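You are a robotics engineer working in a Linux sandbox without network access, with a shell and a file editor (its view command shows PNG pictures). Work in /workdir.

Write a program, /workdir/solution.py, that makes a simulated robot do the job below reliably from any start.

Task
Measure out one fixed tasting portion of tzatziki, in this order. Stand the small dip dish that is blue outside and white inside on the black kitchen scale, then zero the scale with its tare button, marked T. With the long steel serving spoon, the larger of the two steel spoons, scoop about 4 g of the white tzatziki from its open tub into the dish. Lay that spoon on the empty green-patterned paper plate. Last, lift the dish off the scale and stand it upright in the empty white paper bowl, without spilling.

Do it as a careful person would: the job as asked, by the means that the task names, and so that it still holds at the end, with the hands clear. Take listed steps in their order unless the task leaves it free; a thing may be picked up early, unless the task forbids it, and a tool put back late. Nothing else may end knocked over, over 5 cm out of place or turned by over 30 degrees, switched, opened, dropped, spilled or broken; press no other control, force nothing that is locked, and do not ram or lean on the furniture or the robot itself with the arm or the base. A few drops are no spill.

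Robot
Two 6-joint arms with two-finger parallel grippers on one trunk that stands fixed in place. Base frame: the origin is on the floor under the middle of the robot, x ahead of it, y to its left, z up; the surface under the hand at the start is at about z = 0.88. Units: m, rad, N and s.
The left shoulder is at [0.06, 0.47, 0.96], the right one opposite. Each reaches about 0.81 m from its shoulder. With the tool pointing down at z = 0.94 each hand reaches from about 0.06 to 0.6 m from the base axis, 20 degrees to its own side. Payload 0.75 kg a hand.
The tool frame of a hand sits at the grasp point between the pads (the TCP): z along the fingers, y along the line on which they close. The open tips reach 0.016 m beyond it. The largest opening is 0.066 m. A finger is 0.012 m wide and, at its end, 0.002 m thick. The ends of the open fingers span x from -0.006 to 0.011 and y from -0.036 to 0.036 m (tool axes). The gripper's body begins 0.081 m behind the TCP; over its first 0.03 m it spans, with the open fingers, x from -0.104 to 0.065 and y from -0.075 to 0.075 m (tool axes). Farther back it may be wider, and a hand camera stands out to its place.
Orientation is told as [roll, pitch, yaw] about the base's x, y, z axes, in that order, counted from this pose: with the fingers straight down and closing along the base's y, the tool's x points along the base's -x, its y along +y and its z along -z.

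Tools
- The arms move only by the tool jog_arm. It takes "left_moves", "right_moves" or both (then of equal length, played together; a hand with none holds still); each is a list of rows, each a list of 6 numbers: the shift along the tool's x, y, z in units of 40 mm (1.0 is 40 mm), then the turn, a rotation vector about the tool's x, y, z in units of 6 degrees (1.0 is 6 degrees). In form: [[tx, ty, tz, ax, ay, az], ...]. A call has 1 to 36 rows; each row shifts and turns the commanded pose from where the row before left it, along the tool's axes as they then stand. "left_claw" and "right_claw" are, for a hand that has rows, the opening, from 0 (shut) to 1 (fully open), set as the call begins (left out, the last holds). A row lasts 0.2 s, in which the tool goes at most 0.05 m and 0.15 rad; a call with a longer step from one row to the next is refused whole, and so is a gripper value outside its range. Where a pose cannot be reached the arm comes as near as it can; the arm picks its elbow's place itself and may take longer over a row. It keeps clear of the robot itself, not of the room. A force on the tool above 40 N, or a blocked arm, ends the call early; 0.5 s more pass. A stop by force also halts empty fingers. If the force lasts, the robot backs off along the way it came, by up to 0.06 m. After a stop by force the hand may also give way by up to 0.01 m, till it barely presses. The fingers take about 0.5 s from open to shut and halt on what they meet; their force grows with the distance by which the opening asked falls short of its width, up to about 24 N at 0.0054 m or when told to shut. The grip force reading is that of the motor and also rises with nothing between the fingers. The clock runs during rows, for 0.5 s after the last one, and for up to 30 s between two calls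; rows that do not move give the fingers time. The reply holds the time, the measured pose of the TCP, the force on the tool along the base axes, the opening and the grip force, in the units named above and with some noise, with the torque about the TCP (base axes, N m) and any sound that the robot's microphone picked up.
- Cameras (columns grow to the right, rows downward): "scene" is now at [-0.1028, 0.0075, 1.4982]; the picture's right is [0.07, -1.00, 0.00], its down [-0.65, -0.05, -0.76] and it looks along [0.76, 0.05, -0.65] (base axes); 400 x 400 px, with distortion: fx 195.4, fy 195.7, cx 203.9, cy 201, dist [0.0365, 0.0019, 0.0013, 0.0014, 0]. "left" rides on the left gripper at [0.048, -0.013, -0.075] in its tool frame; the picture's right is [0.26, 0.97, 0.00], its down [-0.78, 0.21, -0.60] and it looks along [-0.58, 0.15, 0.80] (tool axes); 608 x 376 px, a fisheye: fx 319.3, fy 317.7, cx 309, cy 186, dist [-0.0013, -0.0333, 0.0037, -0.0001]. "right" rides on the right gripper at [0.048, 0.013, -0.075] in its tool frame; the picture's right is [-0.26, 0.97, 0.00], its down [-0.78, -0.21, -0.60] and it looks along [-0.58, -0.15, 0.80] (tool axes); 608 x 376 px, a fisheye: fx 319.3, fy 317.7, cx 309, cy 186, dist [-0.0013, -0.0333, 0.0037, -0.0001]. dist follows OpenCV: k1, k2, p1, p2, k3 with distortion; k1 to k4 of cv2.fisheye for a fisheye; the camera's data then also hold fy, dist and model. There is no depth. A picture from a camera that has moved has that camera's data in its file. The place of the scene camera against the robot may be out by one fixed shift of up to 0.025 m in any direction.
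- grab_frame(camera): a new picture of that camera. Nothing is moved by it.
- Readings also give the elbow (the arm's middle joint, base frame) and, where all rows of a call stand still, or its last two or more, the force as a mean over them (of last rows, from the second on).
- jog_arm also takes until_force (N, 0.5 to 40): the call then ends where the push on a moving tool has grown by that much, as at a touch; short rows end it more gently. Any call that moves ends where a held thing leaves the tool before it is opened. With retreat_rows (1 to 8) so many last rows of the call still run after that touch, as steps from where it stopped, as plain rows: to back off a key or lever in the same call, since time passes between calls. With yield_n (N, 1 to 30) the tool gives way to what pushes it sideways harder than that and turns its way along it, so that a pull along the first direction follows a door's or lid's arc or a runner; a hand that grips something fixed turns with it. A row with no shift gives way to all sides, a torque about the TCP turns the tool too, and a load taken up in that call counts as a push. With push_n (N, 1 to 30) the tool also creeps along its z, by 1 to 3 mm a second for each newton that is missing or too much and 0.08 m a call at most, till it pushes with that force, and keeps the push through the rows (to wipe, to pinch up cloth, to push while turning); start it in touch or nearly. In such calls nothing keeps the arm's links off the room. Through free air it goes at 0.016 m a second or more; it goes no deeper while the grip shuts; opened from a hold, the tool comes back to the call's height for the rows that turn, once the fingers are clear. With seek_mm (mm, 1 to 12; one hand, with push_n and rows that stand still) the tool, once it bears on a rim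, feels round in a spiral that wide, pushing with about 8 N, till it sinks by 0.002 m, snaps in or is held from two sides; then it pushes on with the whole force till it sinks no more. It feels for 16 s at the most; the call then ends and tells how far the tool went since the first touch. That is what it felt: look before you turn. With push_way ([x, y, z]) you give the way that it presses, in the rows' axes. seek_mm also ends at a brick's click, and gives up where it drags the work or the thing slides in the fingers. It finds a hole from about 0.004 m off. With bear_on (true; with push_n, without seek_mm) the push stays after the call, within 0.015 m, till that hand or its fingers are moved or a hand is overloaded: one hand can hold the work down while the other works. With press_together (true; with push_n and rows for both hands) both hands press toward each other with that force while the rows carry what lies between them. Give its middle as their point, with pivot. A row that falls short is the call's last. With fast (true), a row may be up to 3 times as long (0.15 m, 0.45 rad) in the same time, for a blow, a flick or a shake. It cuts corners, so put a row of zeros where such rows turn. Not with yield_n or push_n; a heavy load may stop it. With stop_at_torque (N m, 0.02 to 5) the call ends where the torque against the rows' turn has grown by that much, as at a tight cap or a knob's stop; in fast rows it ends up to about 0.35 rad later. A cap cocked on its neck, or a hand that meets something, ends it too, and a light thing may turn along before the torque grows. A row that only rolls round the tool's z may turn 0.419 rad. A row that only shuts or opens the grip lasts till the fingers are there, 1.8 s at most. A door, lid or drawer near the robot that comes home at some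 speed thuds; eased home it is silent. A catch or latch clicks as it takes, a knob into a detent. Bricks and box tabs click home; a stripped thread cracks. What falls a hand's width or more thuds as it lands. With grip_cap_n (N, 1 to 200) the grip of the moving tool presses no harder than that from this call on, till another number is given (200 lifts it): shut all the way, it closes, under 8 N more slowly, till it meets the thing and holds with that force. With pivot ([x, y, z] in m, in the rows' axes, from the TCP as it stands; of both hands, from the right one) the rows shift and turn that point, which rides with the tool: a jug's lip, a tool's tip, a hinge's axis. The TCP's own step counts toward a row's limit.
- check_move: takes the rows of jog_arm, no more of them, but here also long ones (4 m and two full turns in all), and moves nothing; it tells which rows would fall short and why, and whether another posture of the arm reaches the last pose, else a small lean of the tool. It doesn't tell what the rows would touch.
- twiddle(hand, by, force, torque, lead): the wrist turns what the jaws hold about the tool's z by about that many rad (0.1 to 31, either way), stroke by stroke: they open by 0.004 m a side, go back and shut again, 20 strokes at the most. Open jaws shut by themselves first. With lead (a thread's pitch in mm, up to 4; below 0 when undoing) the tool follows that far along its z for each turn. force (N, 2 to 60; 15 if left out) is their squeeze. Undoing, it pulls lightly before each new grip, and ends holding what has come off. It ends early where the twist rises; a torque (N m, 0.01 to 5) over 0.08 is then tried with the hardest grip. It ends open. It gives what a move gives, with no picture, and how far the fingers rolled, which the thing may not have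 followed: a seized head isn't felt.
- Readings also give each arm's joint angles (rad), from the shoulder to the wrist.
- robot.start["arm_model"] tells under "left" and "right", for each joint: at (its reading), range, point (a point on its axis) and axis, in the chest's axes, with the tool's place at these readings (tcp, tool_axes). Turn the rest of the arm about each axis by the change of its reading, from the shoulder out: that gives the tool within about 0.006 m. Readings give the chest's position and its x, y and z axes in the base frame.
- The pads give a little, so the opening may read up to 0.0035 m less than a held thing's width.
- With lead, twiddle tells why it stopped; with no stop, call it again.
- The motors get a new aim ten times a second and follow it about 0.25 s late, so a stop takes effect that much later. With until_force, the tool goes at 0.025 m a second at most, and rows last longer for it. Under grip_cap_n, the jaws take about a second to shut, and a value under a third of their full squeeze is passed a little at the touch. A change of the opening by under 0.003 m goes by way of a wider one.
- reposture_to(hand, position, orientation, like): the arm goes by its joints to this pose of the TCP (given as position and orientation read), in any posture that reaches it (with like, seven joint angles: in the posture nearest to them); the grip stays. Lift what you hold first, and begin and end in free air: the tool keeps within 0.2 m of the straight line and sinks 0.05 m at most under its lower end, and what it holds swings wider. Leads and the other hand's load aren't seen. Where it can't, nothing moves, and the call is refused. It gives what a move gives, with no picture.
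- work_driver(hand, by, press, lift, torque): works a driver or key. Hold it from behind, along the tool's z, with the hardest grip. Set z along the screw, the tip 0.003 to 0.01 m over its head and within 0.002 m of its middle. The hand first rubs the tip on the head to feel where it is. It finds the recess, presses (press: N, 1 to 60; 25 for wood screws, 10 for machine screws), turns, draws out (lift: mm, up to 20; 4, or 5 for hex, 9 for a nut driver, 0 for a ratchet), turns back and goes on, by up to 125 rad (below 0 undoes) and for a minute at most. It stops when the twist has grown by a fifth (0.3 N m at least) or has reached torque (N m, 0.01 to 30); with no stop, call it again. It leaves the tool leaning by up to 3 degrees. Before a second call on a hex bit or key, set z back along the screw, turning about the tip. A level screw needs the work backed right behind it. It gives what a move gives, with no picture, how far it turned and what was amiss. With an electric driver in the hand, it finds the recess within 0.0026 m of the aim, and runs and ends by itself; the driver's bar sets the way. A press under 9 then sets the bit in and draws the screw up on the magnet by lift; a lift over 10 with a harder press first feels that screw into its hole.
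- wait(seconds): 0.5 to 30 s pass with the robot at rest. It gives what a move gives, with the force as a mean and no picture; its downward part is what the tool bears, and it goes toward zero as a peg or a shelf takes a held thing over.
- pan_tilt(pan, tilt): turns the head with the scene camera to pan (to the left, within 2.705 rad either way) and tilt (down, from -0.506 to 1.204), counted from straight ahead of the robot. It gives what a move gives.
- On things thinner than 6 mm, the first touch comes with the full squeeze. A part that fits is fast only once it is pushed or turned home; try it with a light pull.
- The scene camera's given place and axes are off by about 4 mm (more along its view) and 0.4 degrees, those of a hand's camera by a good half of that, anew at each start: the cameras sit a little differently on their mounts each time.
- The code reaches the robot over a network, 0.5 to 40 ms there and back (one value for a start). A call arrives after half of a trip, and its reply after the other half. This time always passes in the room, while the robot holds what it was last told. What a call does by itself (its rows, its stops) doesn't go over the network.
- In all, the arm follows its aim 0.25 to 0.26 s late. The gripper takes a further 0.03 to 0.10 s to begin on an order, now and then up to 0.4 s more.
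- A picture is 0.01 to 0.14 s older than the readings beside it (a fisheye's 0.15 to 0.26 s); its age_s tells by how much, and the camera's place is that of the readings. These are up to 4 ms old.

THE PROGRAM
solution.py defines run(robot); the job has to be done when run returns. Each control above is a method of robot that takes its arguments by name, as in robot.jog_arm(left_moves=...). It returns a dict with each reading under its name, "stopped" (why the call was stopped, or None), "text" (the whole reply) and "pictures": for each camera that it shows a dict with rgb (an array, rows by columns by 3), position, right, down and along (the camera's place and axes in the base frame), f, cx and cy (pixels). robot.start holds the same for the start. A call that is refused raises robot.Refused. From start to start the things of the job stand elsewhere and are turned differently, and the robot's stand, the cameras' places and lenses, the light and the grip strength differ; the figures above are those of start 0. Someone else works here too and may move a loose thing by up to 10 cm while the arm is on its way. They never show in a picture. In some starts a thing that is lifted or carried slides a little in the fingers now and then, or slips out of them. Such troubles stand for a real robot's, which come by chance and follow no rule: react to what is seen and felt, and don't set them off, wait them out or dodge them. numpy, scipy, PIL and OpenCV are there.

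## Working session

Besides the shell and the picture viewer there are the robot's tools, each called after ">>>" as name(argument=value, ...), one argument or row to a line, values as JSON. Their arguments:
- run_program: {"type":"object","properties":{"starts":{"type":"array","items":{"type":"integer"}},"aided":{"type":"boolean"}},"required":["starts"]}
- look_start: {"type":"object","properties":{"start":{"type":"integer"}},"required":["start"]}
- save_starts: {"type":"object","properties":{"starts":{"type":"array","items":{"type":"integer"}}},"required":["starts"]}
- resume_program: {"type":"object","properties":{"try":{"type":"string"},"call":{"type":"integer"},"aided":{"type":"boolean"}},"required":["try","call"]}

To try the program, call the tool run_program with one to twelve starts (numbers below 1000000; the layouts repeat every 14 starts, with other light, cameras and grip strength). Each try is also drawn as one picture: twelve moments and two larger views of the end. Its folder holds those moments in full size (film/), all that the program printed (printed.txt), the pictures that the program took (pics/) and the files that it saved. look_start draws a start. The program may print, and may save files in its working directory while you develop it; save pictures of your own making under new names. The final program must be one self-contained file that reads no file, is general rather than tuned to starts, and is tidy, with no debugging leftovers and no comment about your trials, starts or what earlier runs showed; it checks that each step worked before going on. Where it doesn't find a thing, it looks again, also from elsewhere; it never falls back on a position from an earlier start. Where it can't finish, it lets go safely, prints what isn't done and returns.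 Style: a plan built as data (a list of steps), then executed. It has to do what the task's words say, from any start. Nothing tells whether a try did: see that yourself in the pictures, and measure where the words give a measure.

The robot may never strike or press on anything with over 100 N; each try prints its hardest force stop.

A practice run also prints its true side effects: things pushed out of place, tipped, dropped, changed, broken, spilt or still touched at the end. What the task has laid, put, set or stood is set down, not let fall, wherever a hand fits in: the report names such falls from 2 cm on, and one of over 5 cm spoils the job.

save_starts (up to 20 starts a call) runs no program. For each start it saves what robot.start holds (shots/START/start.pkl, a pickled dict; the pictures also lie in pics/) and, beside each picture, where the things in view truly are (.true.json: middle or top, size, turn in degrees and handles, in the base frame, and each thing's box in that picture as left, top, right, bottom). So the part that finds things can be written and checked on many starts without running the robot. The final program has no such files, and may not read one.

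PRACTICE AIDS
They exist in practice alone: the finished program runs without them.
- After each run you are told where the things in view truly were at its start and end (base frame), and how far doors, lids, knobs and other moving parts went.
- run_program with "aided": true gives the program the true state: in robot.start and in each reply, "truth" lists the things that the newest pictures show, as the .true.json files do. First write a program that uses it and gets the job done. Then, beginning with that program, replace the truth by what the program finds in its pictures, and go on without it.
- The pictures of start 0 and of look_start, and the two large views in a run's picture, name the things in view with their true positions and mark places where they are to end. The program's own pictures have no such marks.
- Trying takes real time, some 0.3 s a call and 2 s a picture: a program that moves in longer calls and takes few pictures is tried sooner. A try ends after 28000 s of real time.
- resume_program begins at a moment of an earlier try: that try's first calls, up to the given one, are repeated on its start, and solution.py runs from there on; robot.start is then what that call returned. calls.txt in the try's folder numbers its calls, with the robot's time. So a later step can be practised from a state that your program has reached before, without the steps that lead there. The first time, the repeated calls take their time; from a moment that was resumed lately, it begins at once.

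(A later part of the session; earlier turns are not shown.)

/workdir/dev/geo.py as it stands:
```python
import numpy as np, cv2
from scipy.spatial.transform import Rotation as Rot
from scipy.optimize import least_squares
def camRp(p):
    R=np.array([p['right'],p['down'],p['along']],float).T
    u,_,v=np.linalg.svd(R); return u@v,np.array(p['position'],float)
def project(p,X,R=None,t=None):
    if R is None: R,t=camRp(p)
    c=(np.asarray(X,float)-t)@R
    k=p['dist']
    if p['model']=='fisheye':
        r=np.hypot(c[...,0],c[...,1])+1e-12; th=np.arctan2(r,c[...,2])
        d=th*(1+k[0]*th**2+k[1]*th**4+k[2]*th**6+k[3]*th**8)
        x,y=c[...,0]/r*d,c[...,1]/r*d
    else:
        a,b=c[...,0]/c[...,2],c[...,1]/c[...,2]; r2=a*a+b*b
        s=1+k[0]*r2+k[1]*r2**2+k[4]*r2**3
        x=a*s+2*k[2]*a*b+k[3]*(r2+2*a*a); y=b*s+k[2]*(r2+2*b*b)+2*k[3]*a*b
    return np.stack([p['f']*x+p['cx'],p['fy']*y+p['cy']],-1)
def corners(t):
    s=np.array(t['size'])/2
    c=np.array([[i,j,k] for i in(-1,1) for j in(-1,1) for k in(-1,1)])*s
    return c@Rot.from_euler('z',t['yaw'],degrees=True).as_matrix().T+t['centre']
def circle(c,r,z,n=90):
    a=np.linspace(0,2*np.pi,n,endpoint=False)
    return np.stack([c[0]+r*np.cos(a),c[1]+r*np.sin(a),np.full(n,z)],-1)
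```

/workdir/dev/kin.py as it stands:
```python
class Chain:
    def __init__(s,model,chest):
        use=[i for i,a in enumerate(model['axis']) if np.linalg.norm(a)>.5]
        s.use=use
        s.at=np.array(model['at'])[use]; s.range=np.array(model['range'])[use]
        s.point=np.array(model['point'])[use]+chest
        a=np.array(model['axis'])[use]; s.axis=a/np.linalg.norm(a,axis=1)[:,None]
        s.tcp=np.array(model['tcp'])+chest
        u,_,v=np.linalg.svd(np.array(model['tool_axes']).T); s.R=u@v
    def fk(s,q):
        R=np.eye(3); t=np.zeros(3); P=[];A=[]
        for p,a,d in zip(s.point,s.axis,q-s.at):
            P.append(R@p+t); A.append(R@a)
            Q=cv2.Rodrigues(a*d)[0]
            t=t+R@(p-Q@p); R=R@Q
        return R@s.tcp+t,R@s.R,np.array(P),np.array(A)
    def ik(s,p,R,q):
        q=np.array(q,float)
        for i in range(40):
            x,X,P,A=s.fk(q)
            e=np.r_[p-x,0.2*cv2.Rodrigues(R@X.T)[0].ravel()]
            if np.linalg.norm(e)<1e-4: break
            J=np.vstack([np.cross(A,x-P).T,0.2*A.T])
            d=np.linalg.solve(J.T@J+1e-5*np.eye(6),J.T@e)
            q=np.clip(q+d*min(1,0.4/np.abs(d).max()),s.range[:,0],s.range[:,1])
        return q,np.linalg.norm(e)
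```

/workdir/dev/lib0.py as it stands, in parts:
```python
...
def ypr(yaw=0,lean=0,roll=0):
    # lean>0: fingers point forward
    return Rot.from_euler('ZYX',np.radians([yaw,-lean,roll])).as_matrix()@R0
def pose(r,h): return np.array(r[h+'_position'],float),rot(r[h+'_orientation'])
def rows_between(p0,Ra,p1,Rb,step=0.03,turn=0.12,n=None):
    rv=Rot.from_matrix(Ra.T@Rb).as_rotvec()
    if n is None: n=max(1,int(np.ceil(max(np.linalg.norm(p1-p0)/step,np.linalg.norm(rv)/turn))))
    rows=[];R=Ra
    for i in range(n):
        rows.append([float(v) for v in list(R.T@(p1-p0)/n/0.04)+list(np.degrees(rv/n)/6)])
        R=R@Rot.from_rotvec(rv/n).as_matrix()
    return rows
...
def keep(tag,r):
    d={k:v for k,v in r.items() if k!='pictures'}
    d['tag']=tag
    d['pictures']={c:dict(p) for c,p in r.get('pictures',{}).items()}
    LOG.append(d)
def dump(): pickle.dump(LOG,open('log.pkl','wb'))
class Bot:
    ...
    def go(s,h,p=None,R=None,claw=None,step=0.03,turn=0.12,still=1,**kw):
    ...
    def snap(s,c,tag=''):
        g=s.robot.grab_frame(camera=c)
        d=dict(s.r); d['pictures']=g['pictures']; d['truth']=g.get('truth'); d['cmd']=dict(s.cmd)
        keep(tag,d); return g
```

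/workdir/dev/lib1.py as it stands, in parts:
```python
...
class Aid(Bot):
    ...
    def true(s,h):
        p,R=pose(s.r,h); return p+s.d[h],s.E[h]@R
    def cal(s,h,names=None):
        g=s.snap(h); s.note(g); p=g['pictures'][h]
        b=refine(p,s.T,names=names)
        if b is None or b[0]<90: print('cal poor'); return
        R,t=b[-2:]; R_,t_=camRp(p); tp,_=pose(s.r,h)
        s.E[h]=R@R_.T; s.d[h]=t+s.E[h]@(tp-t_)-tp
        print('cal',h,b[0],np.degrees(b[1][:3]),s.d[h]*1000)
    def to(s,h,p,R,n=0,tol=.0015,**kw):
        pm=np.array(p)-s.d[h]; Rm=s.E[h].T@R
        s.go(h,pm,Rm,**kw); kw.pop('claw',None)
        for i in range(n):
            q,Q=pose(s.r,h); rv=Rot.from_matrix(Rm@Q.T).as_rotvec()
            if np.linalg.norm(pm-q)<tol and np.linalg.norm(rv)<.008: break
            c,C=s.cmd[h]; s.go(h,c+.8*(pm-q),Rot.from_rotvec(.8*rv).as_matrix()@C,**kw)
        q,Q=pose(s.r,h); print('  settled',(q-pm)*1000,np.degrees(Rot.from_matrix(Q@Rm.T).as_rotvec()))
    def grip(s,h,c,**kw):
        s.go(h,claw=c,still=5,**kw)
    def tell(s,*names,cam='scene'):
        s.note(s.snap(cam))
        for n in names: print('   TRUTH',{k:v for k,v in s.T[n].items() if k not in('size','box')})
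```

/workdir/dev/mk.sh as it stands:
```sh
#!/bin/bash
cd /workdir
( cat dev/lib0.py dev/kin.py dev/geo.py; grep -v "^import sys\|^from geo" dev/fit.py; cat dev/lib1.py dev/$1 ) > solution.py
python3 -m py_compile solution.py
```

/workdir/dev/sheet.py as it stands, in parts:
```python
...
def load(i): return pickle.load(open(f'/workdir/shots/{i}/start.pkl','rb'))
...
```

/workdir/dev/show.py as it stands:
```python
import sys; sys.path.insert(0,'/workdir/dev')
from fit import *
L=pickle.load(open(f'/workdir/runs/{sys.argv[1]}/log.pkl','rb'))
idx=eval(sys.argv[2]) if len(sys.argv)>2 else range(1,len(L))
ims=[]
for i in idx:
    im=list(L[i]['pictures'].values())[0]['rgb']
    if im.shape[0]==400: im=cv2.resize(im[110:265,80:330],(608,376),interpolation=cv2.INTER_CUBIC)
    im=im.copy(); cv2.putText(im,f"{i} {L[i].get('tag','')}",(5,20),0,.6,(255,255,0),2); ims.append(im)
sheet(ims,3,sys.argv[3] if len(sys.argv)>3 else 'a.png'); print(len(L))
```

View /workdir/view/a.png

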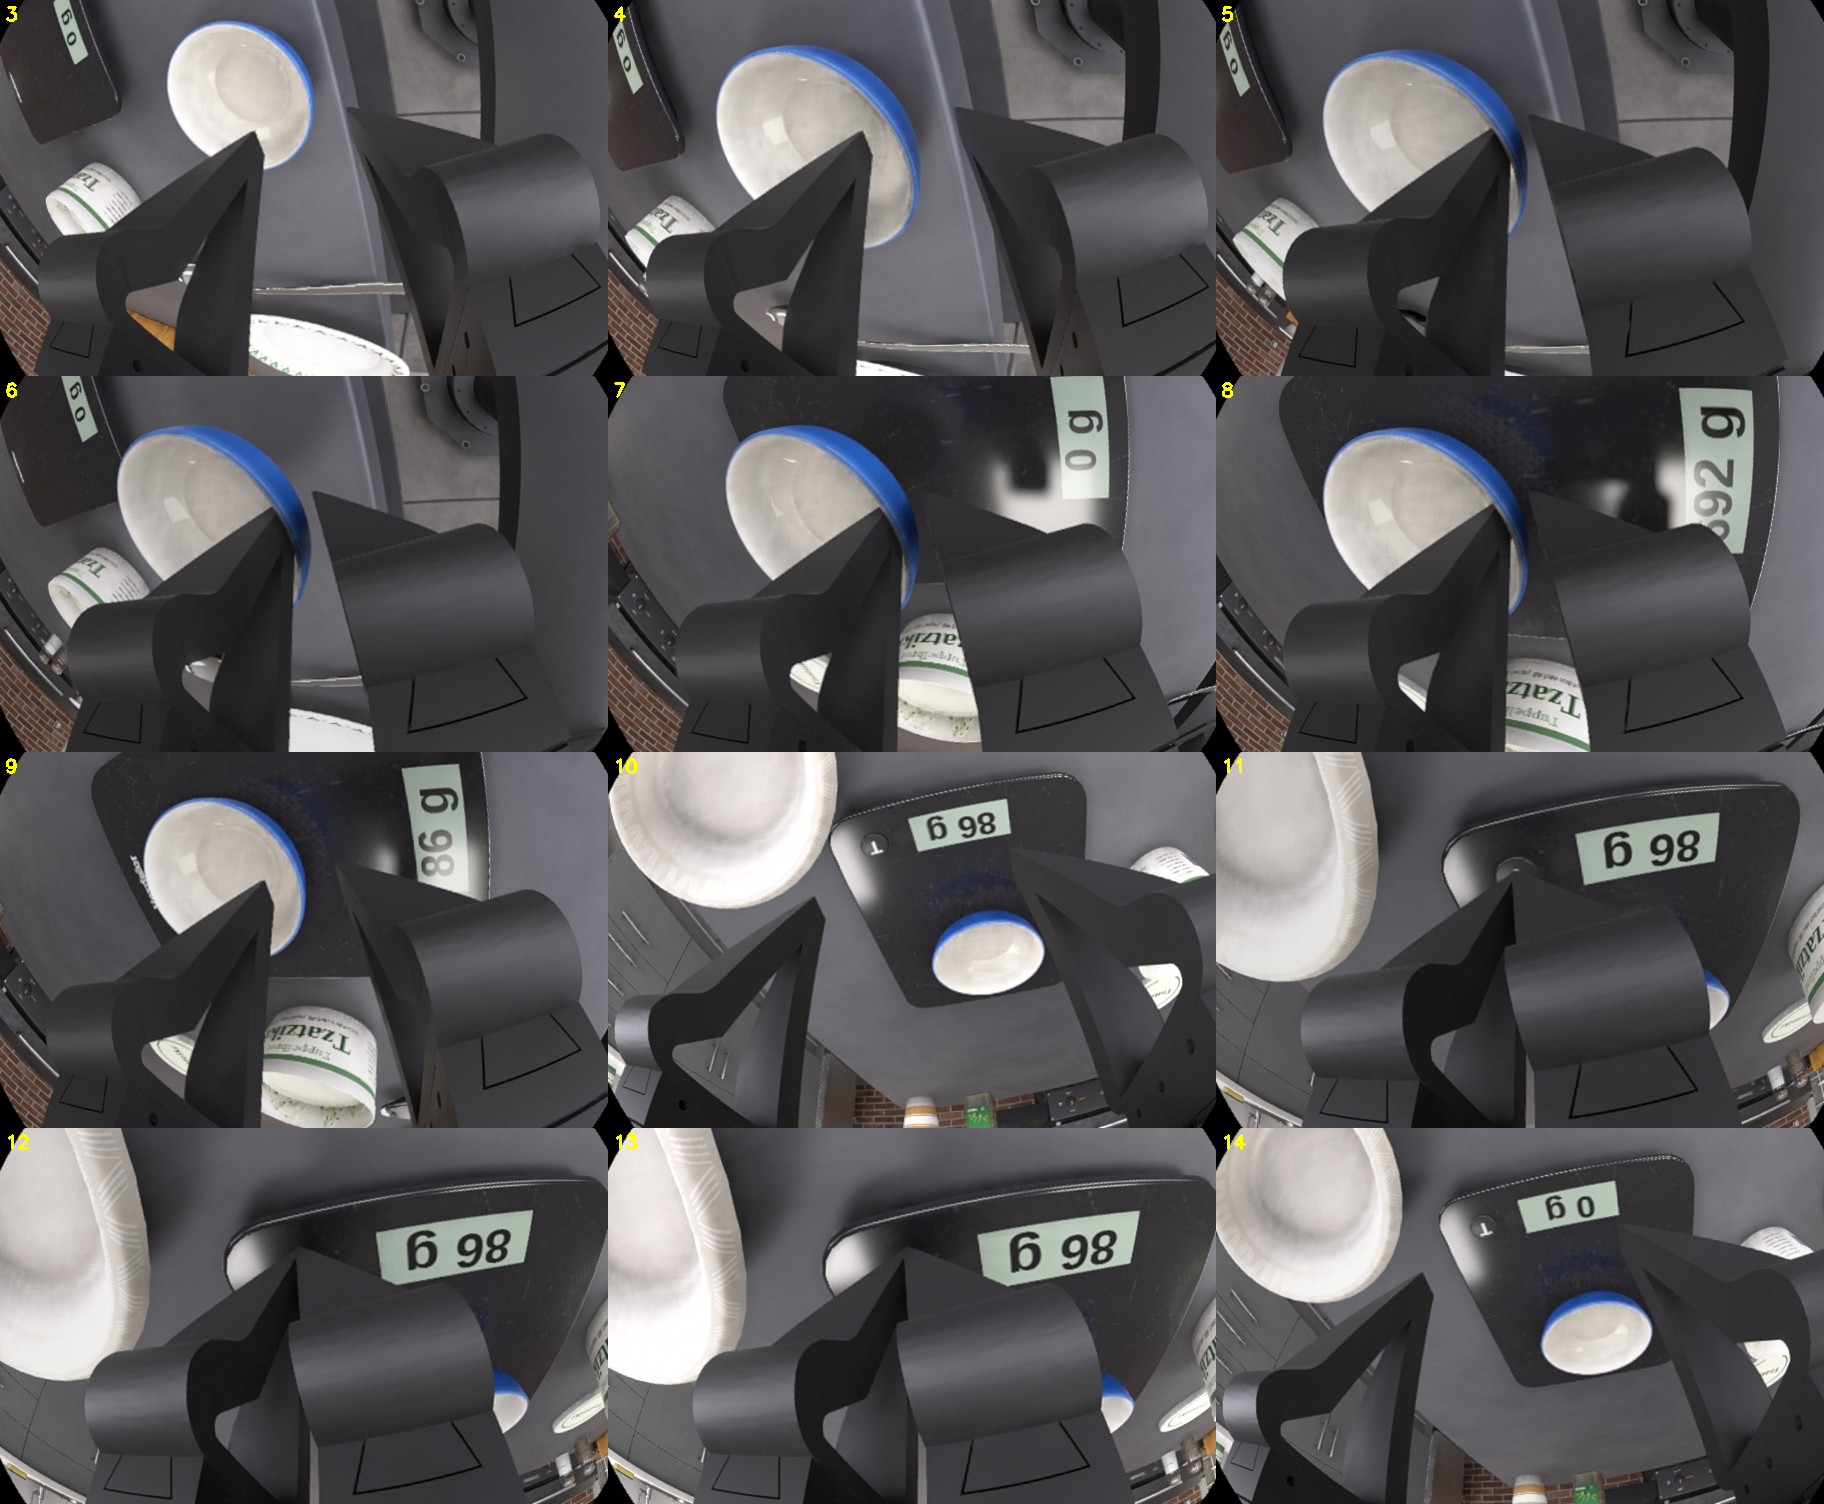

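```bash
cd /workdir; cat >> dev/geo.py <<'E'
def rays(p,uv):
    uv=np.asarray(uv,float); x=(uv[...,0]-p['cx'])/p['f']; y=(uv[...,1]-p['cy'])/p['fy']; k=p['dist']
    if p['model']=='fisheye':
        d=np.hypot(x,y)+1e-12; th=d.copy()
        for _ in range(8): th=d/(1+k[0]*th**2+k[1]*th**4+k[2]*th**6+k[3]*th**8)
        return np.stack([x/d*np.sin(th),y/d*np.sin(th),np.cos(th)],-1)
    a,b=x.copy(),y.copy()
    for _ in range(8):
        r2=a*a+b*b; s=1+k[0]*r2+k[1]*r2**2+k[4]*r2**3
        a,b=(x-2*k[2]*a*b-k[3]*(r2+2*a*a))/s,(y-k[2]*(r2+2*b*b)-2*k[3]*a*b)/s
    v=np.stack([a,b,np.ones_like(a)],-1); return v/np.linalg.norm(v,axis=-1,keepdims=True)
E
python3 - <<'E'
import sys; sys.path.insert(0,'/workdir/dev')
from fit import *
exec(open('/workdir/dev/lib0.py').read())
np.set_printoptions(precision=1,suppress=True,linewidth=200)
L=pickle.load(open('/workdir/runs/004_start0/log.pkl','rb'))
for i,d in enumerate(L): print(i,d['time'],[(t['centre']) for t in d['truth'] if t['name']=='paper bowl'],end='; ')
print()
d=L[14]; p=d['pictures']['right']; tp,TR=pose(d,'right'); R,t=camRp(p); Rc=TR.T@R; tc=TR.T@(t-tp)
print(tc*1000,Rc.T*100)
for uv,y in [((206,145),-.033),((216,166),-.033),((403,96),.033),((405,120),.033),((190,376),-.033),((170,376),-.033),((505,362),.033)]:
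    v=Rc@rays(p,uv); print(uv,(tc+v*(y-tc[1])/v[1])*1000)
im=cv2.resize(L[14]['pictures']['right']['rgb'],None,fx=2,fy=2,interpolation=cv2.INTER_CUBIC)
im2=cv2.resize(L[11]['pictures']['right']['rgb'],None,fx=2,fy=2,interpolation=cv2.INTER_CUBIC)
g=lambda a:(255*(a/255.)**.55).astype(np.uint8)
cv2.imwrite('view/a.png',np.vstack([g(im),g(im2)])[...,::-1])
E
```

```text
0 0.0 [[0.36, -0.29, 0.901]]; 1 0.0 [[0.36, -0.29, 0.901]]; 2 4.2 [[0.36, -0.29, 0.901]]; 3 9.8 [[0.36, -0.29, 0.901]]; 4 13.7 [[0.36, -0.29, 0.901]]; 5 15.7 [[0.36, -0.29, 0.901]]; 6 17.6 [[0.36, -0.29, 0.901]]; 7 22.1 [[0.36, -0.29, 0.901]]; 8 26.6 [[0.36, -0.29, 0.901]]; 9 30.8 [[0.36, -0.29, 0.901]]; 10 34.3 [[0.36, -0.29, 0.901]]; 11 37.2 [[0.366, -0.32, 0.901]]; 12 41.1 [[0.366, -0.32, 0.901]]; 13 44.9 [[0.366, -0.32, 0.901]]; 14 48.8 [[0.366, -0.32, 0.901]]; 15 53.3 [[0.366, -0.32, 0.901]]; 16 57.4 [[0.366, -0.32, 0.901]]; 17 66.0 [[0.366, -0.32, 0.901]]; 18 72.3 [[0.366, -0.32, 0.901]]; 19 78.8 [[0.366, -0.32, 0.901]]; 20 82.7 [[0.366, -0.32, 0.901]]; 21 82.7 [[0.366, -0.32, 0.901]]; 
[ 48.2  13.8 -74.7] [[-25.7  96.6   0. ]
 [-77.6 -20.6 -59.7]
 [-57.6 -15.4  80.3]]
(206, 145) [  8.2 -33.   16.9]
(216, 166) [ -0.6 -33.   16.8]
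(403, 96) [ 9.5 33.  14.9]
(405, 120) [ 0.3 33.  16.7]
(190, 376) [-16.3 -33.  -51.7]
(170, 376) [ -8.8 -33.  -54.8]
(505, 362) [ -5.1  33.  -60.9]
```

View /workdir/view/a.png

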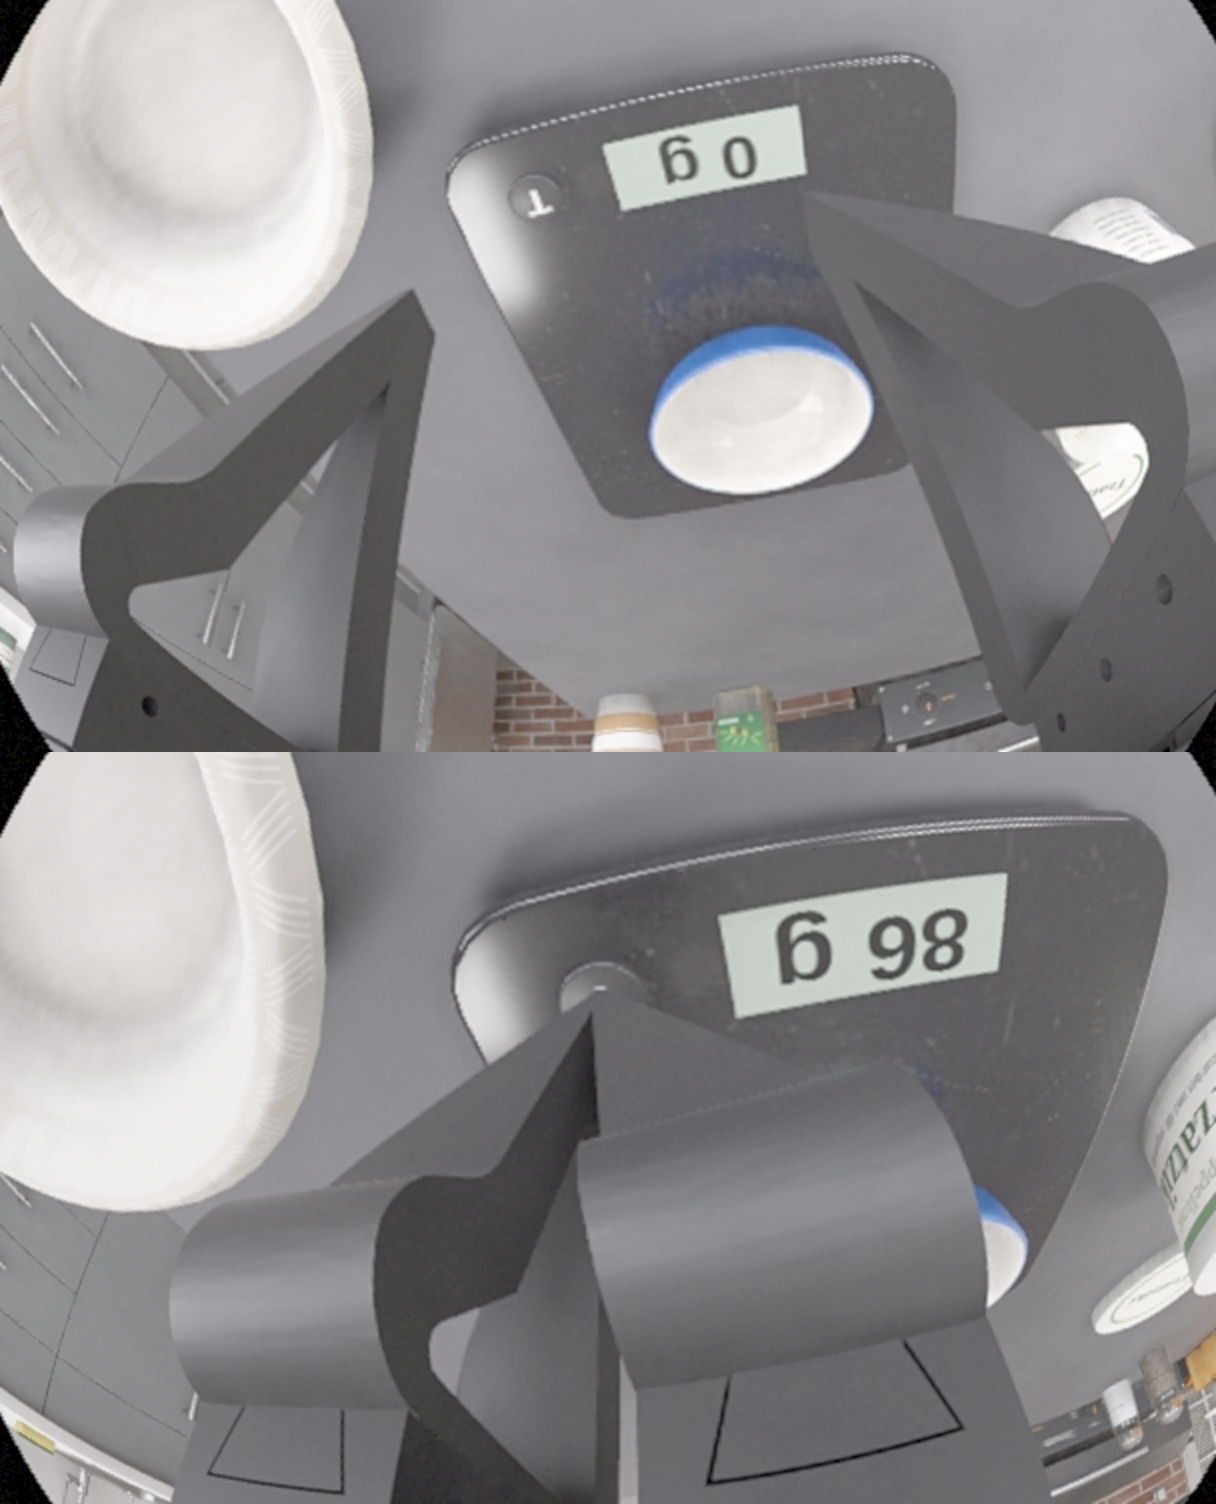

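```bash
cd /workdir; sed -i "s/if b is None or b\[0\]<90: print/if b is None or b[0]<90 or np.abs(b[1][3:]).max()>.03 or np.abs(b[1][:3]).max()>.12: print/" dev/lib1.py
cat > dev/e4.py <<'E'
def run(robot):
    b=Aid(robot); T=b.T; keep('start',robot.start)
    try: body(b,T)
    finally: dump()
def body(b,T):
    V=np.array
    b.go('right',[0.3,-0.35,1.1],ypr()); b.tell()
    sp=V(T['serving spoon']['centre']); sp[2]=.88
    b.go('left',sp+[-.05,0,.15],ypr(0,10)); b.cal('left')
    G=ypr(0,45); gl=V([-.075,0,.021])
    g=sp+gl
    b.to('left',g+[0,0,.05],G,claw=.6,n=2); b.snap('left')
    b.to('left',g+[0,0,.01],G,n=3,step=.015); b.snap('left')
    b.to('left',g,G,n=3,step=.01); b.snap('left')
    b.grip('left',0); b.tell('serving spoon',cam='left')
    b.to('left',g+[0,0,.1],G,step=.015,n=2); b.tell('serving spoon',cam='left'); b.tell('serving spoon')
E
dev/mk.sh e4.py
```

```text
(no output)
```

>>> resume_program(
  try="004_start0",
  call=45,
  aided=true,
)

```text
start 0: the program ran to its end; ended at 71 s after 24 calls; force stops 0; side effects: serving spoon is still touched; picture: runs/005_start0/film.png
truly, at the start (base frame, m): dip dish middle [0.316, -0.06, 0.895], turned 111.0 degrees; kitchen scale pan top [0.548, -0.15, 0.898], turned -90.0 degrees; kitchen scale tare button middle [0.444, -0.205, 0.899], slid to -0.0 (shut 0.0, open 0.002); serving spoon middle [0.365, 0.133, 0.89], turned 0.0 degrees; tzatziki tub middle [0.544, 0.027, 0.914], turned -4.0 degrees; paper plate middle [0.368, 0.309, 0.891], turned 1.0 degrees; paper bowl middle [0.36, -0.29, 0.901], turned -90.0 degrees; kitchen scale middle [0.53, -0.15, 0.889], turned -90.0 degrees
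truly, at the end (base frame, m): dip dish middle [0.542, -0.148, 0.913], turned 114.0 degrees; kitchen scale pan top [0.548, -0.15, 0.898], turned -90.0 degrees; kitchen scale tare button middle [0.444, -0.205, 0.899], slid to -0.0 (shut 0.0, open 0.002); serving spoon middle [0.354, 0.134, 0.952], turned 2.0 degrees; tzatziki tub middle [0.544, 0.027, 0.914], turned -4.0 degrees; paper plate middle [0.368, 0.309, 0.891], turned 1.0 degrees; paper bowl middle [0.366, -0.32, 0.901], turned -90.0 degrees; kitchen scale middle [0.53, -0.15, 0.889], turned -90.0 degrees
truly, parts that move: kitchen scale tare button slides from 0 (shut) to 2 (open) mm: -0 at the start, -0 to 1.6 on the way, -0 at the end
1.1 ] err mm [ 0.7 -0.6  1.9] deg [ 1.2 -1.  -0.2] F [11.8, 6.9, 5.2] w 0.0658 0.0
left t 53.3 to [0.315 0.133 1.03 ] err mm [-3.3 -0.4  0.4] deg [ 0.3  0.2 -0.4] F [-8.0, 14.0, -6.4] w 0.066 0.1
cal left 151 [ 1.532  1.833 -0.28 ] [ 2.402  9.776 -2.227]
left t 55.5 to [0.288 0.123 0.953] err mm [ 2.3 -1.1  5.9] deg [-0.4 -0.4  0.1] F [1.5, -3.0, 6.8] w 0.04 0.1
left t 56.5 to [0.286 0.124 0.949] err mm [ 1.9 -2.4  6.1] deg [-0.6 -0.6 -0. ] F [1.4, -3.3, 6.3] w 0.04 0.0
left t 57.4 to [0.286 0.125 0.947] err mm [ 1.2 -1.9  4.6] deg [-0.7 -0.8 -0. ] F [1.9, -3.7, 6.5] w 0.04 0.0
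  settled [-0.698  0.176 -1.227] [-0.143 -0.179 -0.047]
left t 58.8 to [0.288 0.123 0.913] err mm [ 0.8 -3.3  4.8] deg [-0.6 -0.6  0. ] F [-0.3, -2.9, 6.7] w 0.04 0.1
left t 59.7 to [0.287 0.126 0.909] err mm [ 0.  -4.   4.5] deg [-0.7 -0.8 -0.4] F [-2.0, -1.0, 5.0] w 0.04 0.2
left t 60.6 to [0.287 0.127 0.909] err mm [ 0.2 -4.   4. ] deg [-0.9 -0.8 -0.4] F [-0.9, -0.5, 3.4] w 0.04 0.1
  settled [ 0.002 -0.324 -0.327] [-0.226 -0.068 -0.015]
left t 61.6 to [0.288 0.123 0.903] err mm [ 1.1 -1.8  5.4] deg [-0.4 -0.4 -0.1] F [-0.5, 0.7, 5.3] w 0.04 0.1
left t 62.5 to [0.287 0.125 0.899] err mm [ 2.  -3.1  6.2] deg [-0.8 -0.8  0.1] F [-0.2, -0.2, 5.6] w 0.04 0.1
left t 63.5 to [0.286 0.126 0.897] err mm [ 2.2 -4.4  6.1] deg [-0.8 -1.  -0.1] F [1.7, -0.8, 4.7] w 0.04 0.1
left t 64.4 to [0.286 0.127 0.897] err mm [ 1.5 -3.6  4.5] deg [-0.6 -1.  -0.1] F [1.5, -1.4, 3.4] w 0.04 0.0
  settled [-0.598  0.476 -1.527] [ 0.168 -0.112  0.002]
left t 66.4 to [0.286 0.127 0.897] err mm [ 1.3 -3.5  4. ] deg [-0.4 -0.9 -0.3] F [0.1, -5.6, 5.2] w 0.0146 23.9
   TRUTH {'name': 'serving spoon', 'centre': [0.365, 0.134, 0.89], 'yaw': 0.0, 'tilt': 2, 'foot_top_z': [0.878, 0.903], 'handles': [[0.327, 0.134, 0.89]]}
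left t 68.8 to [0.288 0.123 1.003] err mm [ 0.6 -0.4 -9.9] deg [1.6 0.  0.1] F [2.1, 2.3, -10.1] w 0.0146 23.7
left t 69.7 to [0.287 0.124 1.011] err mm [  0.1   0.1 -10.4] deg [2. 0. 0.] F [-0.7, 0.9, -9.2] w 0.0146 24.2
left t 70.6 to [0.287 0.123 1.013] err mm [ -0.6  -0.4 -11.2] deg [2.  0.2 0. ] F [1.0, -2.8, -6.3] w 0.0146 23.8
  settled [-0.798 -0.424 -1.327] [0.161 0.117 0.001]
   TRUTH {'name': 'serving spoon', 'centre': [0.354, 0.134, 0.952], 'yaw': 2.0, 'tilt': 34, 'foot_top_z': [0.868, 1.036], 'handles': [[0.322, 0.133, 0.972]]}
   TRUTH {'name': 'serving spoon', 'centre': [0.354, 0.134, 0.952], 'yaw': 2.0, 'tilt': 34, 'foot_top_z': [0.868, 1.036], 'handles': [[0.322, 0.133, 0.972]]}
```

```bash
cd /workdir; python3 dev/show.py 005_start0 "range(2,9)"; ls runs/005_start0/film; tail -5 runs/005_start0/calls.txt
```

```text
9
00_0s.png
01_8s.png
02_20s.png
03_26s.png
04_31s.png
05_36s.png
06_49s.png
07_51s.png
08_56s.png
09_62s.png
10_71s.png
11_71s.png
65 68.8 s jog_arm
66 69.7 s jog_arm
67 70.6 s jog_arm
68 70.7 s grab_frame
69 70.7 s grab_frame
```

View /workdir/view/a.png

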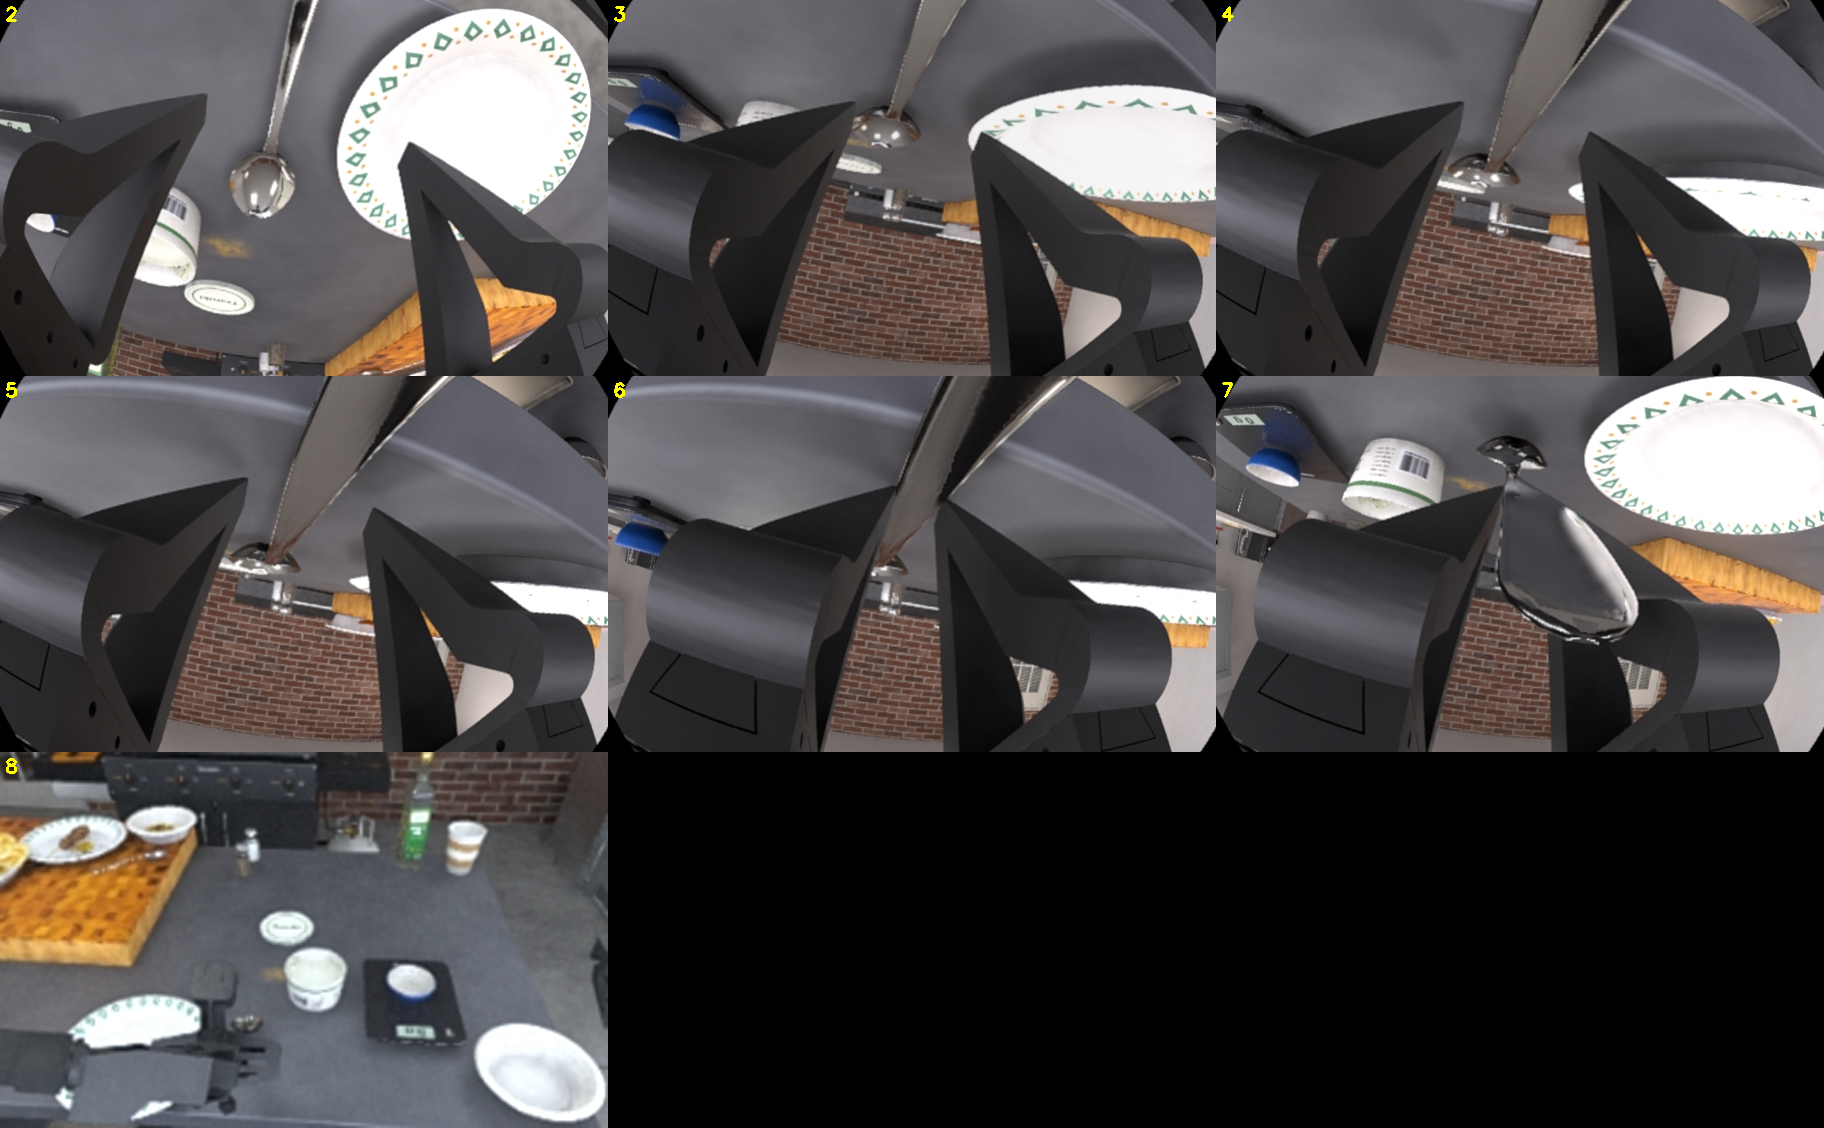

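View /workdir/runs/005_start0/film.png

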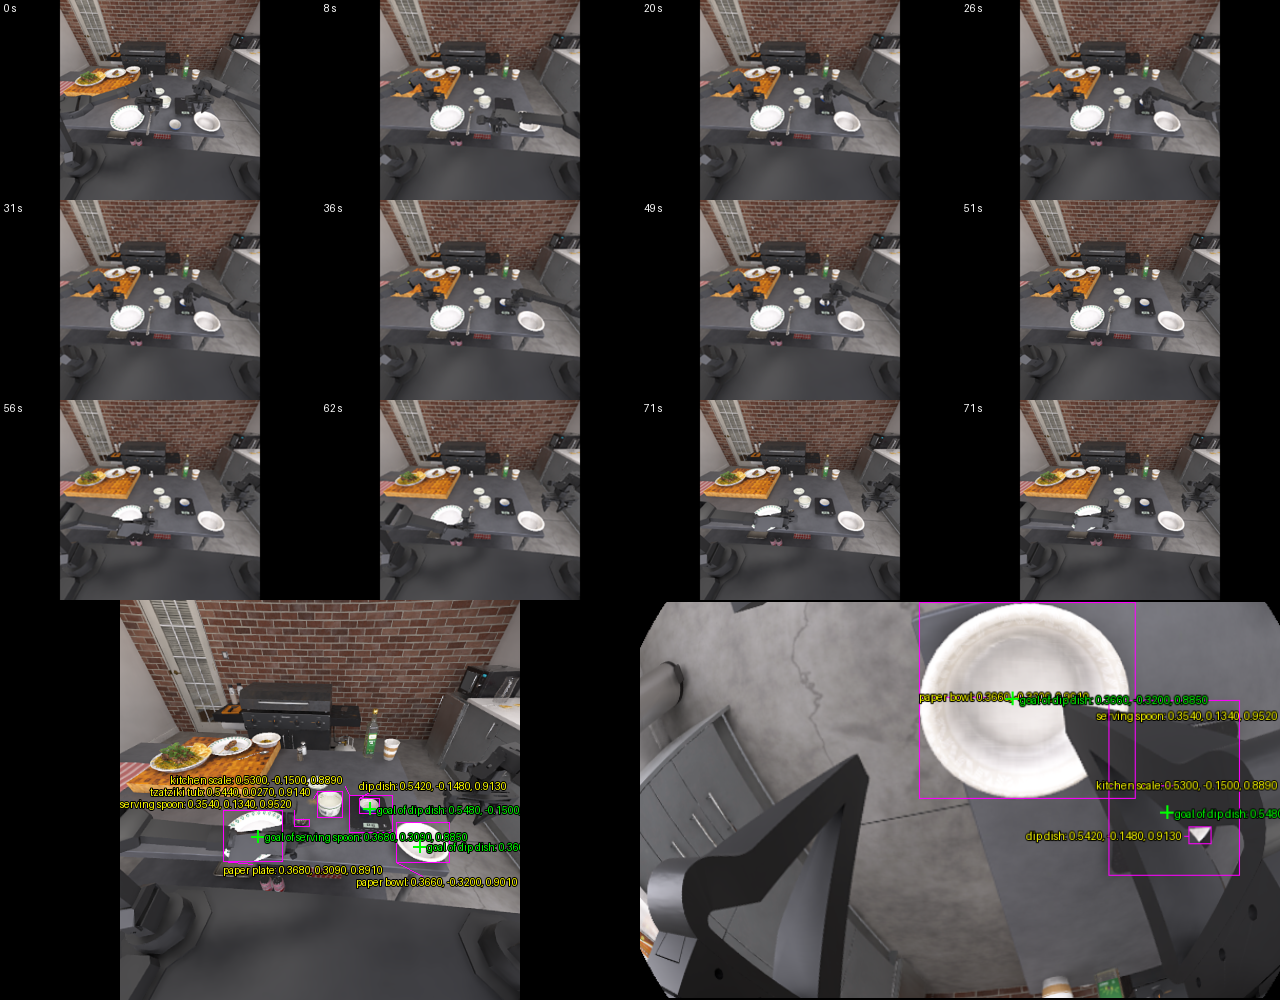

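```bash
cd /workdir; cat > dev/e4.py <<'E'
def run(robot):
    b=Aid(robot); T=b.T; keep('start',robot.start)
    try: body(b,T)
    finally: dump()
def body(b,T):
    V=np.array
    b.go('right',[0.3,-0.35,1.1],ypr()); b.tell()
    sp=V(T['serving spoon']['centre']); sp[2]=.88
    b.go('left',sp+[-.05,0,.15],ypr(0,10)); b.cal('left')
    G=ypr(0,50); corner=V([.0095,0,.016])
    g=sp+V([-.04,0,0])-G@corner
    b.to('left',g+[0,0,.05],G,claw=.45,n=1)
    b.to('left',g+[0,0,.012],G,n=3,step=.015); b.snap('left')
    c,C=b.cmd['left']
    r=b.robot.jog_arm(left_moves=rows_between(c,C,c+[0,0,-.025],C,step=.002),until_force=5); b.r=r
    print(r['text'][:500]); print('corner z',(b.true('left')[0]+b.true('left')[1]@corner)[2])
    b.cmd['left']=pose(r,'left')
    r=b.robot.jog_arm(left_moves=[[0]*6]*8,push_n=3,push_way=[float(v) for v in C.T@[0,0,-1]]); b.r=r
    print(r['text'][:500]); print('corner z',(b.true('left')[0]+b.true('left')[1]@corner)[2])
    b.cmd['left']=pose(r,'left')
    b.snap('left')
    b.grip('left',0); b.tell('serving spoon',cam='left'); print('corner z',(b.true('left')[0]+b.true('left')[1]@corner)[2])
    b.to('left',g+[0,0,.1],G,step=.015,n=2); b.tell('serving spoon',cam='left'); b.r=b.robot.wait(seconds=10); b.tell('serving spoon')
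E
dev/mk.sh e4.py
```

```text
(no output)
```

>>> resume_program(
  try="004_start0",
  call=45,
  aided=true,
)

```text
start 0: the program ran to its end; ended at 82 s after 21 calls; force stops 0; side effects: serving spoon is still touched; picture: runs/006_start0/film.png
truly, at the start (base frame, m): dip dish middle [0.316, -0.06, 0.895], turned 111.0 degrees; kitchen scale pan top [0.548, -0.15, 0.898], turned -90.0 degrees; kitchen scale tare button middle [0.444, -0.205, 0.899], slid to -0.0 (shut 0.0, open 0.002); serving spoon middle [0.365, 0.133, 0.89], turned 0.0 degrees; tzatziki tub middle [0.544, 0.027, 0.914], turned -4.0 degrees; paper plate middle [0.368, 0.309, 0.891], turned 1.0 degrees; paper bowl middle [0.36, -0.29, 0.901], turned -90.0 degrees; kitchen scale middle [0.53, -0.15, 0.889], turned -90.0 degrees
truly, at the end (base frame, m): dip dish middle [0.542, -0.148, 0.913], turned 114.0 degrees; kitchen scale pan top [0.548, -0.15, 0.898], turned -90.0 degrees; kitchen scale tare button middle [0.444, -0.205, 0.899], slid to -0.0 (shut 0.0, open 0.002); serving spoon middle [0.361, 0.133, 0.986], turned 2.0 degrees; tzatziki tub middle [0.544, 0.027, 0.914], turned -4.0 degrees; paper plate middle [0.368, 0.309, 0.891], turned 1.0 degrees; paper bowl middle [0.366, -0.32, 0.901], turned -90.0 degrees; kitchen scale middle [0.53, -0.15, 0.889], turned -90.0 degrees; tzatziki tub lid middle [0.75, 0.1, 0.885], turned -90.0 degrees
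truly, parts that move: kitchen scale tare button slides from 0 (shut) to 2 (open) mm: -0 at the start, -0 to -0 on the way, -0 at the end
-0.125 -0.42   1.434] [-0.215 -0.343 -0.013]
left t 57.9 to [0.317 0.123 0.911] err mm [ 0.6 -3.2  5.7] deg [-0.6 -0.5 -0. ] F [1.0, -3.7, 6.4] w 0.03 0.0
left t 58.9 to [0.316 0.125 0.907] err mm [ 0.2 -4.3  5.1] deg [-0.7 -0.7 -0.2] F [0.5, -4.3, 5.8] w 0.03 0.1
left t 59.8 to [0.316 0.127 0.906] err mm [ 0.2 -4.3  4.3] deg [-0.7 -0.8 -0.5] F [-1.3, -2.2, 4.5] w 0.03 0.2
  settled [-0.125 -0.32  -0.666] [-0.117 -0.167 -0.278]
time: 62.6
left_position: [0.3169, 0.122, 0.8967]
left_orientation: [-0.035, -0.906, 0.024]
left_wrist_force: [1.9, 0.2, -1.5]
left_torque: [-0.2, -0.01, -0.24]
left_width: 0.0302
left_finger_force: 0.6
left_joint angles: [1.29, 0.297, 0.0, 2.049, -1.216, 0.93, 2.149]
left_elbow: [0.0999, 0.3308, 1.2299]
right_position: [0.2992, -0.3518, 1.1015]
right_orientation: [0.016, -0.018, -0.005]
right_wrist_force: [-3.2, 0.2, -4.0]
right_torque: [0.05, -0.29, -0.07]
right_width: 0.0658
right_finger_forc
corner z 0.8772493715271167
time: 64.7
left_position: [0.3169, 0.1217, 0.8966]
left_orientation: [-0.045, -0.909, 0.037]
left_wrist_force: [-3.3, 6.0, 9.2]
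left_mean force: [-1.16, 1.11, 5.64]
left_torque: [0.0, 0.14, -0.16]
left_width: 0.0305
left_finger_force: 1.9
left_joint angles: [1.29, 0.297, 0.0, 2.049, -1.22, 0.93, 2.159]
left_elbow: [0.0999, 0.3309, 1.2289]
right_position: [0.2992, -0.3518, 1.1017]
right_orientation: [0.016, -0.018, -0.007]
right_wrist_force: [-2.2, -0.2, -2.4]
right_mean force: [-2.59, -0.17, -2.
corner z 0.8771697711765248
left t 66.7 to [0.317 0.122 0.897] err mm [ 0.8  1.2 -0.1] deg [ 0.4 -0.1  0.2] F [-2.3, 6.5, 8.8] w 0.0122 23.6
   TRUTH {'name': 'serving spoon', 'centre': [0.365, 0.134, 0.89], 'yaw': 0.0, 'tilt': 0, 'foot_top_z': [0.879, 0.902], 'handles': [[0.328, 0.134, 0.89]]}
corner z 0.8770819863392553
left t 68.9 to [0.317 0.123 0.999] err mm [ -0.3  -0.3 -20.5] deg [ 2.2  1.1 -0.3] F [-0.5, 1.8, -9.9] w 0.012 23.9
left t 70.0 to [0.317 0.123 1.016] err mm [  0.    0.9 -19.7] deg [2.5 1.2 0.2] F [1.2, 1.7, -10.7] w 0.012 24.3
left t 70.9 to [0.317 0.122 1.019] err mm [  0.    0.4 -18.2] deg [2.2 1.4 0.1] F [1.8, -9.0, -3.9] w 0.012 24.2
  settled [ 0.075 -0.32   0.834] [-0.204  0.23   0.033]
   TRUTH {'name': 'serving spoon', 'centre': [0.361, 0.134, 0.984], 'yaw': 2.0, 'tilt': 12, 'foot_top_z': [0.946, 1.022], 'handles': [[0.324, 0.132, 0.991]]}
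   TRUTH {'name': 'serving spoon', 'centre': [0.361, 0.133, 0.986], 'yaw': 2.0, 'tilt': 12, 'foot_top_z': [0.948, 1.024], 'handles': [[0.324, 0.132, 0.993]]}
```

```bash
cd /workdir; cat runs/006_start0/printed.txt | cut -c1-260;  tail -8 runs/006_start0/calls.txt
```

```text
right t 51.1 to [ 0.3  -0.35  1.1 ] err mm [ 0.7 -0.9  2. ] deg [ 0.8 -1.2 -0.2] F [11.7, 6.9, 5.2] w 0.0658 0.0
left t 53.3 to [0.315 0.133 1.03 ] err mm [-3.2 -0.9  0.4] deg [ 0.1  0.  -0.4] F [-8.0, 14.0, -6.4] w 0.066 0.1
cal left 150 [ 1.612  1.779 -0.218] [ 2.125 10.38  -1.904]
left t 55.7 to [0.317 0.123 0.949] err mm [ 0.8 -3.1  5.3] deg [-0.8 -0.5 -0. ] F [1.7, -2.8, 6.0] w 0.03 0.1
left t 56.6 to [0.316 0.125 0.945] err mm [ 0.5 -2.9  5.7] deg [-0.9 -0.7 -0. ] F [0.5, -2.2, 5.9] w 0.03 0.0
  settled [-0.125 -0.42   1.434] [-0.215 -0.343 -0.013]
left t 57.9 to [0.317 0.123 0.911] err mm [ 0.6 -3.2  5.7] deg [-0.6 -0.5 -0. ] F [1.0, -3.7, 6.4] w 0.03 0.0
left t 58.9 to [0.316 0.125 0.907] err mm [ 0.2 -4.3  5.1] deg [-0.7 -0.7 -0.2] F [0.5, -4.3, 5.8] w 0.03 0.1
left t 59.8 to [0.316 0.127 0.906] err mm [ 0.2 -4.3  4.3] deg [-0.7 -0.8 -0.5] F [-1.3, -2.2, 4.5] w 0.03 0.2
  settled [-0.125 -0.32  -0.666] [-0.117 -0.167 -0.278]
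time: 62.6
left_position: [0.3169, 0.122, 0.8967]
left_orientation: [-0.035, -0.906, 0.024]
left_wrist_force: [1.9, 0.2, -1.5]
left_torque: [-0.2, -0.01, -0.24]
left_width: 0.0302
left_finger_force: 0.6
left_joint angles: [1.29, 0.297, 0.0, 2.049, -1.216, 0.93, 2.149]
left_elbow: [0.0999, 0.3308, 1.2299]
right_position: [0.2992, -0.3518, 1.1015]
right_orientation: [0.016, -0.018, -0.005]
right_wrist_force: [-3.2, 0.2, -4.0]
right_torque: [0.05, -0.29, -0.07]
right_width: 0.0658
right_finger_forc
corner z 0.8772493715271167
time: 64.7
left_position: [0.3169, 0.1217, 0.8966]
left_orientation: [-0.045, -0.909, 0.037]
left_wrist_force: [-3.3, 6.0, 9.2]
left_mean force: [-1.16, 1.11, 5.64]
left_torque: [0.0, 0.14, -0.16]
left_width: 0.0305
left_finger_force: 1.9
left_joint angles: [1.29, 0.297, 0.0, 2.049, -1.22, 0.93, 2.159]
left_elbow: [0.0999, 0.3309, 1.2289]
right_position: [0.2992, -0.3518, 1.1017]
right_orientation: [0.016, -0.018, -0.007]
right_wrist_force: [-2.2, -0.2, -2.4]
right_mean force: [-2.59, -0.17, -2.
corner z 0.8771697711765248
left t 66.7 to [0.317 0.122 0.897] err mm [ 0.8  1.2 -0.1] deg [ 0.4 -0.1  0.2] F [-2.3, 6.5, 8.8] w 0.0122 23.6
   TRUTH {'name': 'serving spoon', 'centre': [0.365, 0.134, 0.89], 'yaw': 0.0, 'tilt': 0, 'foot_top_z': [0.879, 0.902], 'handles': [[0.328, 0.134, 0.89]]}
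corner z 0.8770819863392553
left t 68.9 to [0.317 0.123 0.999] err mm [ -0.3  -0.3 -20.5] deg [ 2.2  1.1 -0.3] F [-0.5, 1.8, -9.9] w 0.012 23.9
left t 70.0 to [0.317 0.123 1.016] err mm [  0.    0.9 -19.7] deg [2.5 1.2 0.2] F [1.2, 1.7, -10.7] w 0.012 24.3
left t 70.9 to [0.317 0.122 1.019] err mm [  0.    0.4 -18.2] deg [2.2 1.4 0.1] F [1.8, -9.0, -3.9] w 0.012 24.2
  settled [ 0.075 -0.32   0.834] [-0.204  0.23   0.033]
   TRUTH {'name': 'serving spoon', 'centre': [0.361, 0.134, 0.984], 'yaw': 2.0, 'tilt': 12, 'foot_top_z': [0.946, 1.022], 'handles': [[0.324, 0.132, 0.991]]}
   TRUTH {'name': 'serving spoon', 'centre': [0.361, 0.133, 0.986], 'yaw': 2.0, 'tilt': 12, 'foot_top_z': [0.948, 1.024], 'handles': [[0.324, 0.132, 0.993]]}
59 66.7 s jog_arm
60 66.7 s grab_frame
61 68.9 s jog_arm
62 70.0 s jog_arm
63 70.9 s jog_arm
64 71.0 s grab_frame
65 81.5 s wait
66 81.5 s grab_frame
```

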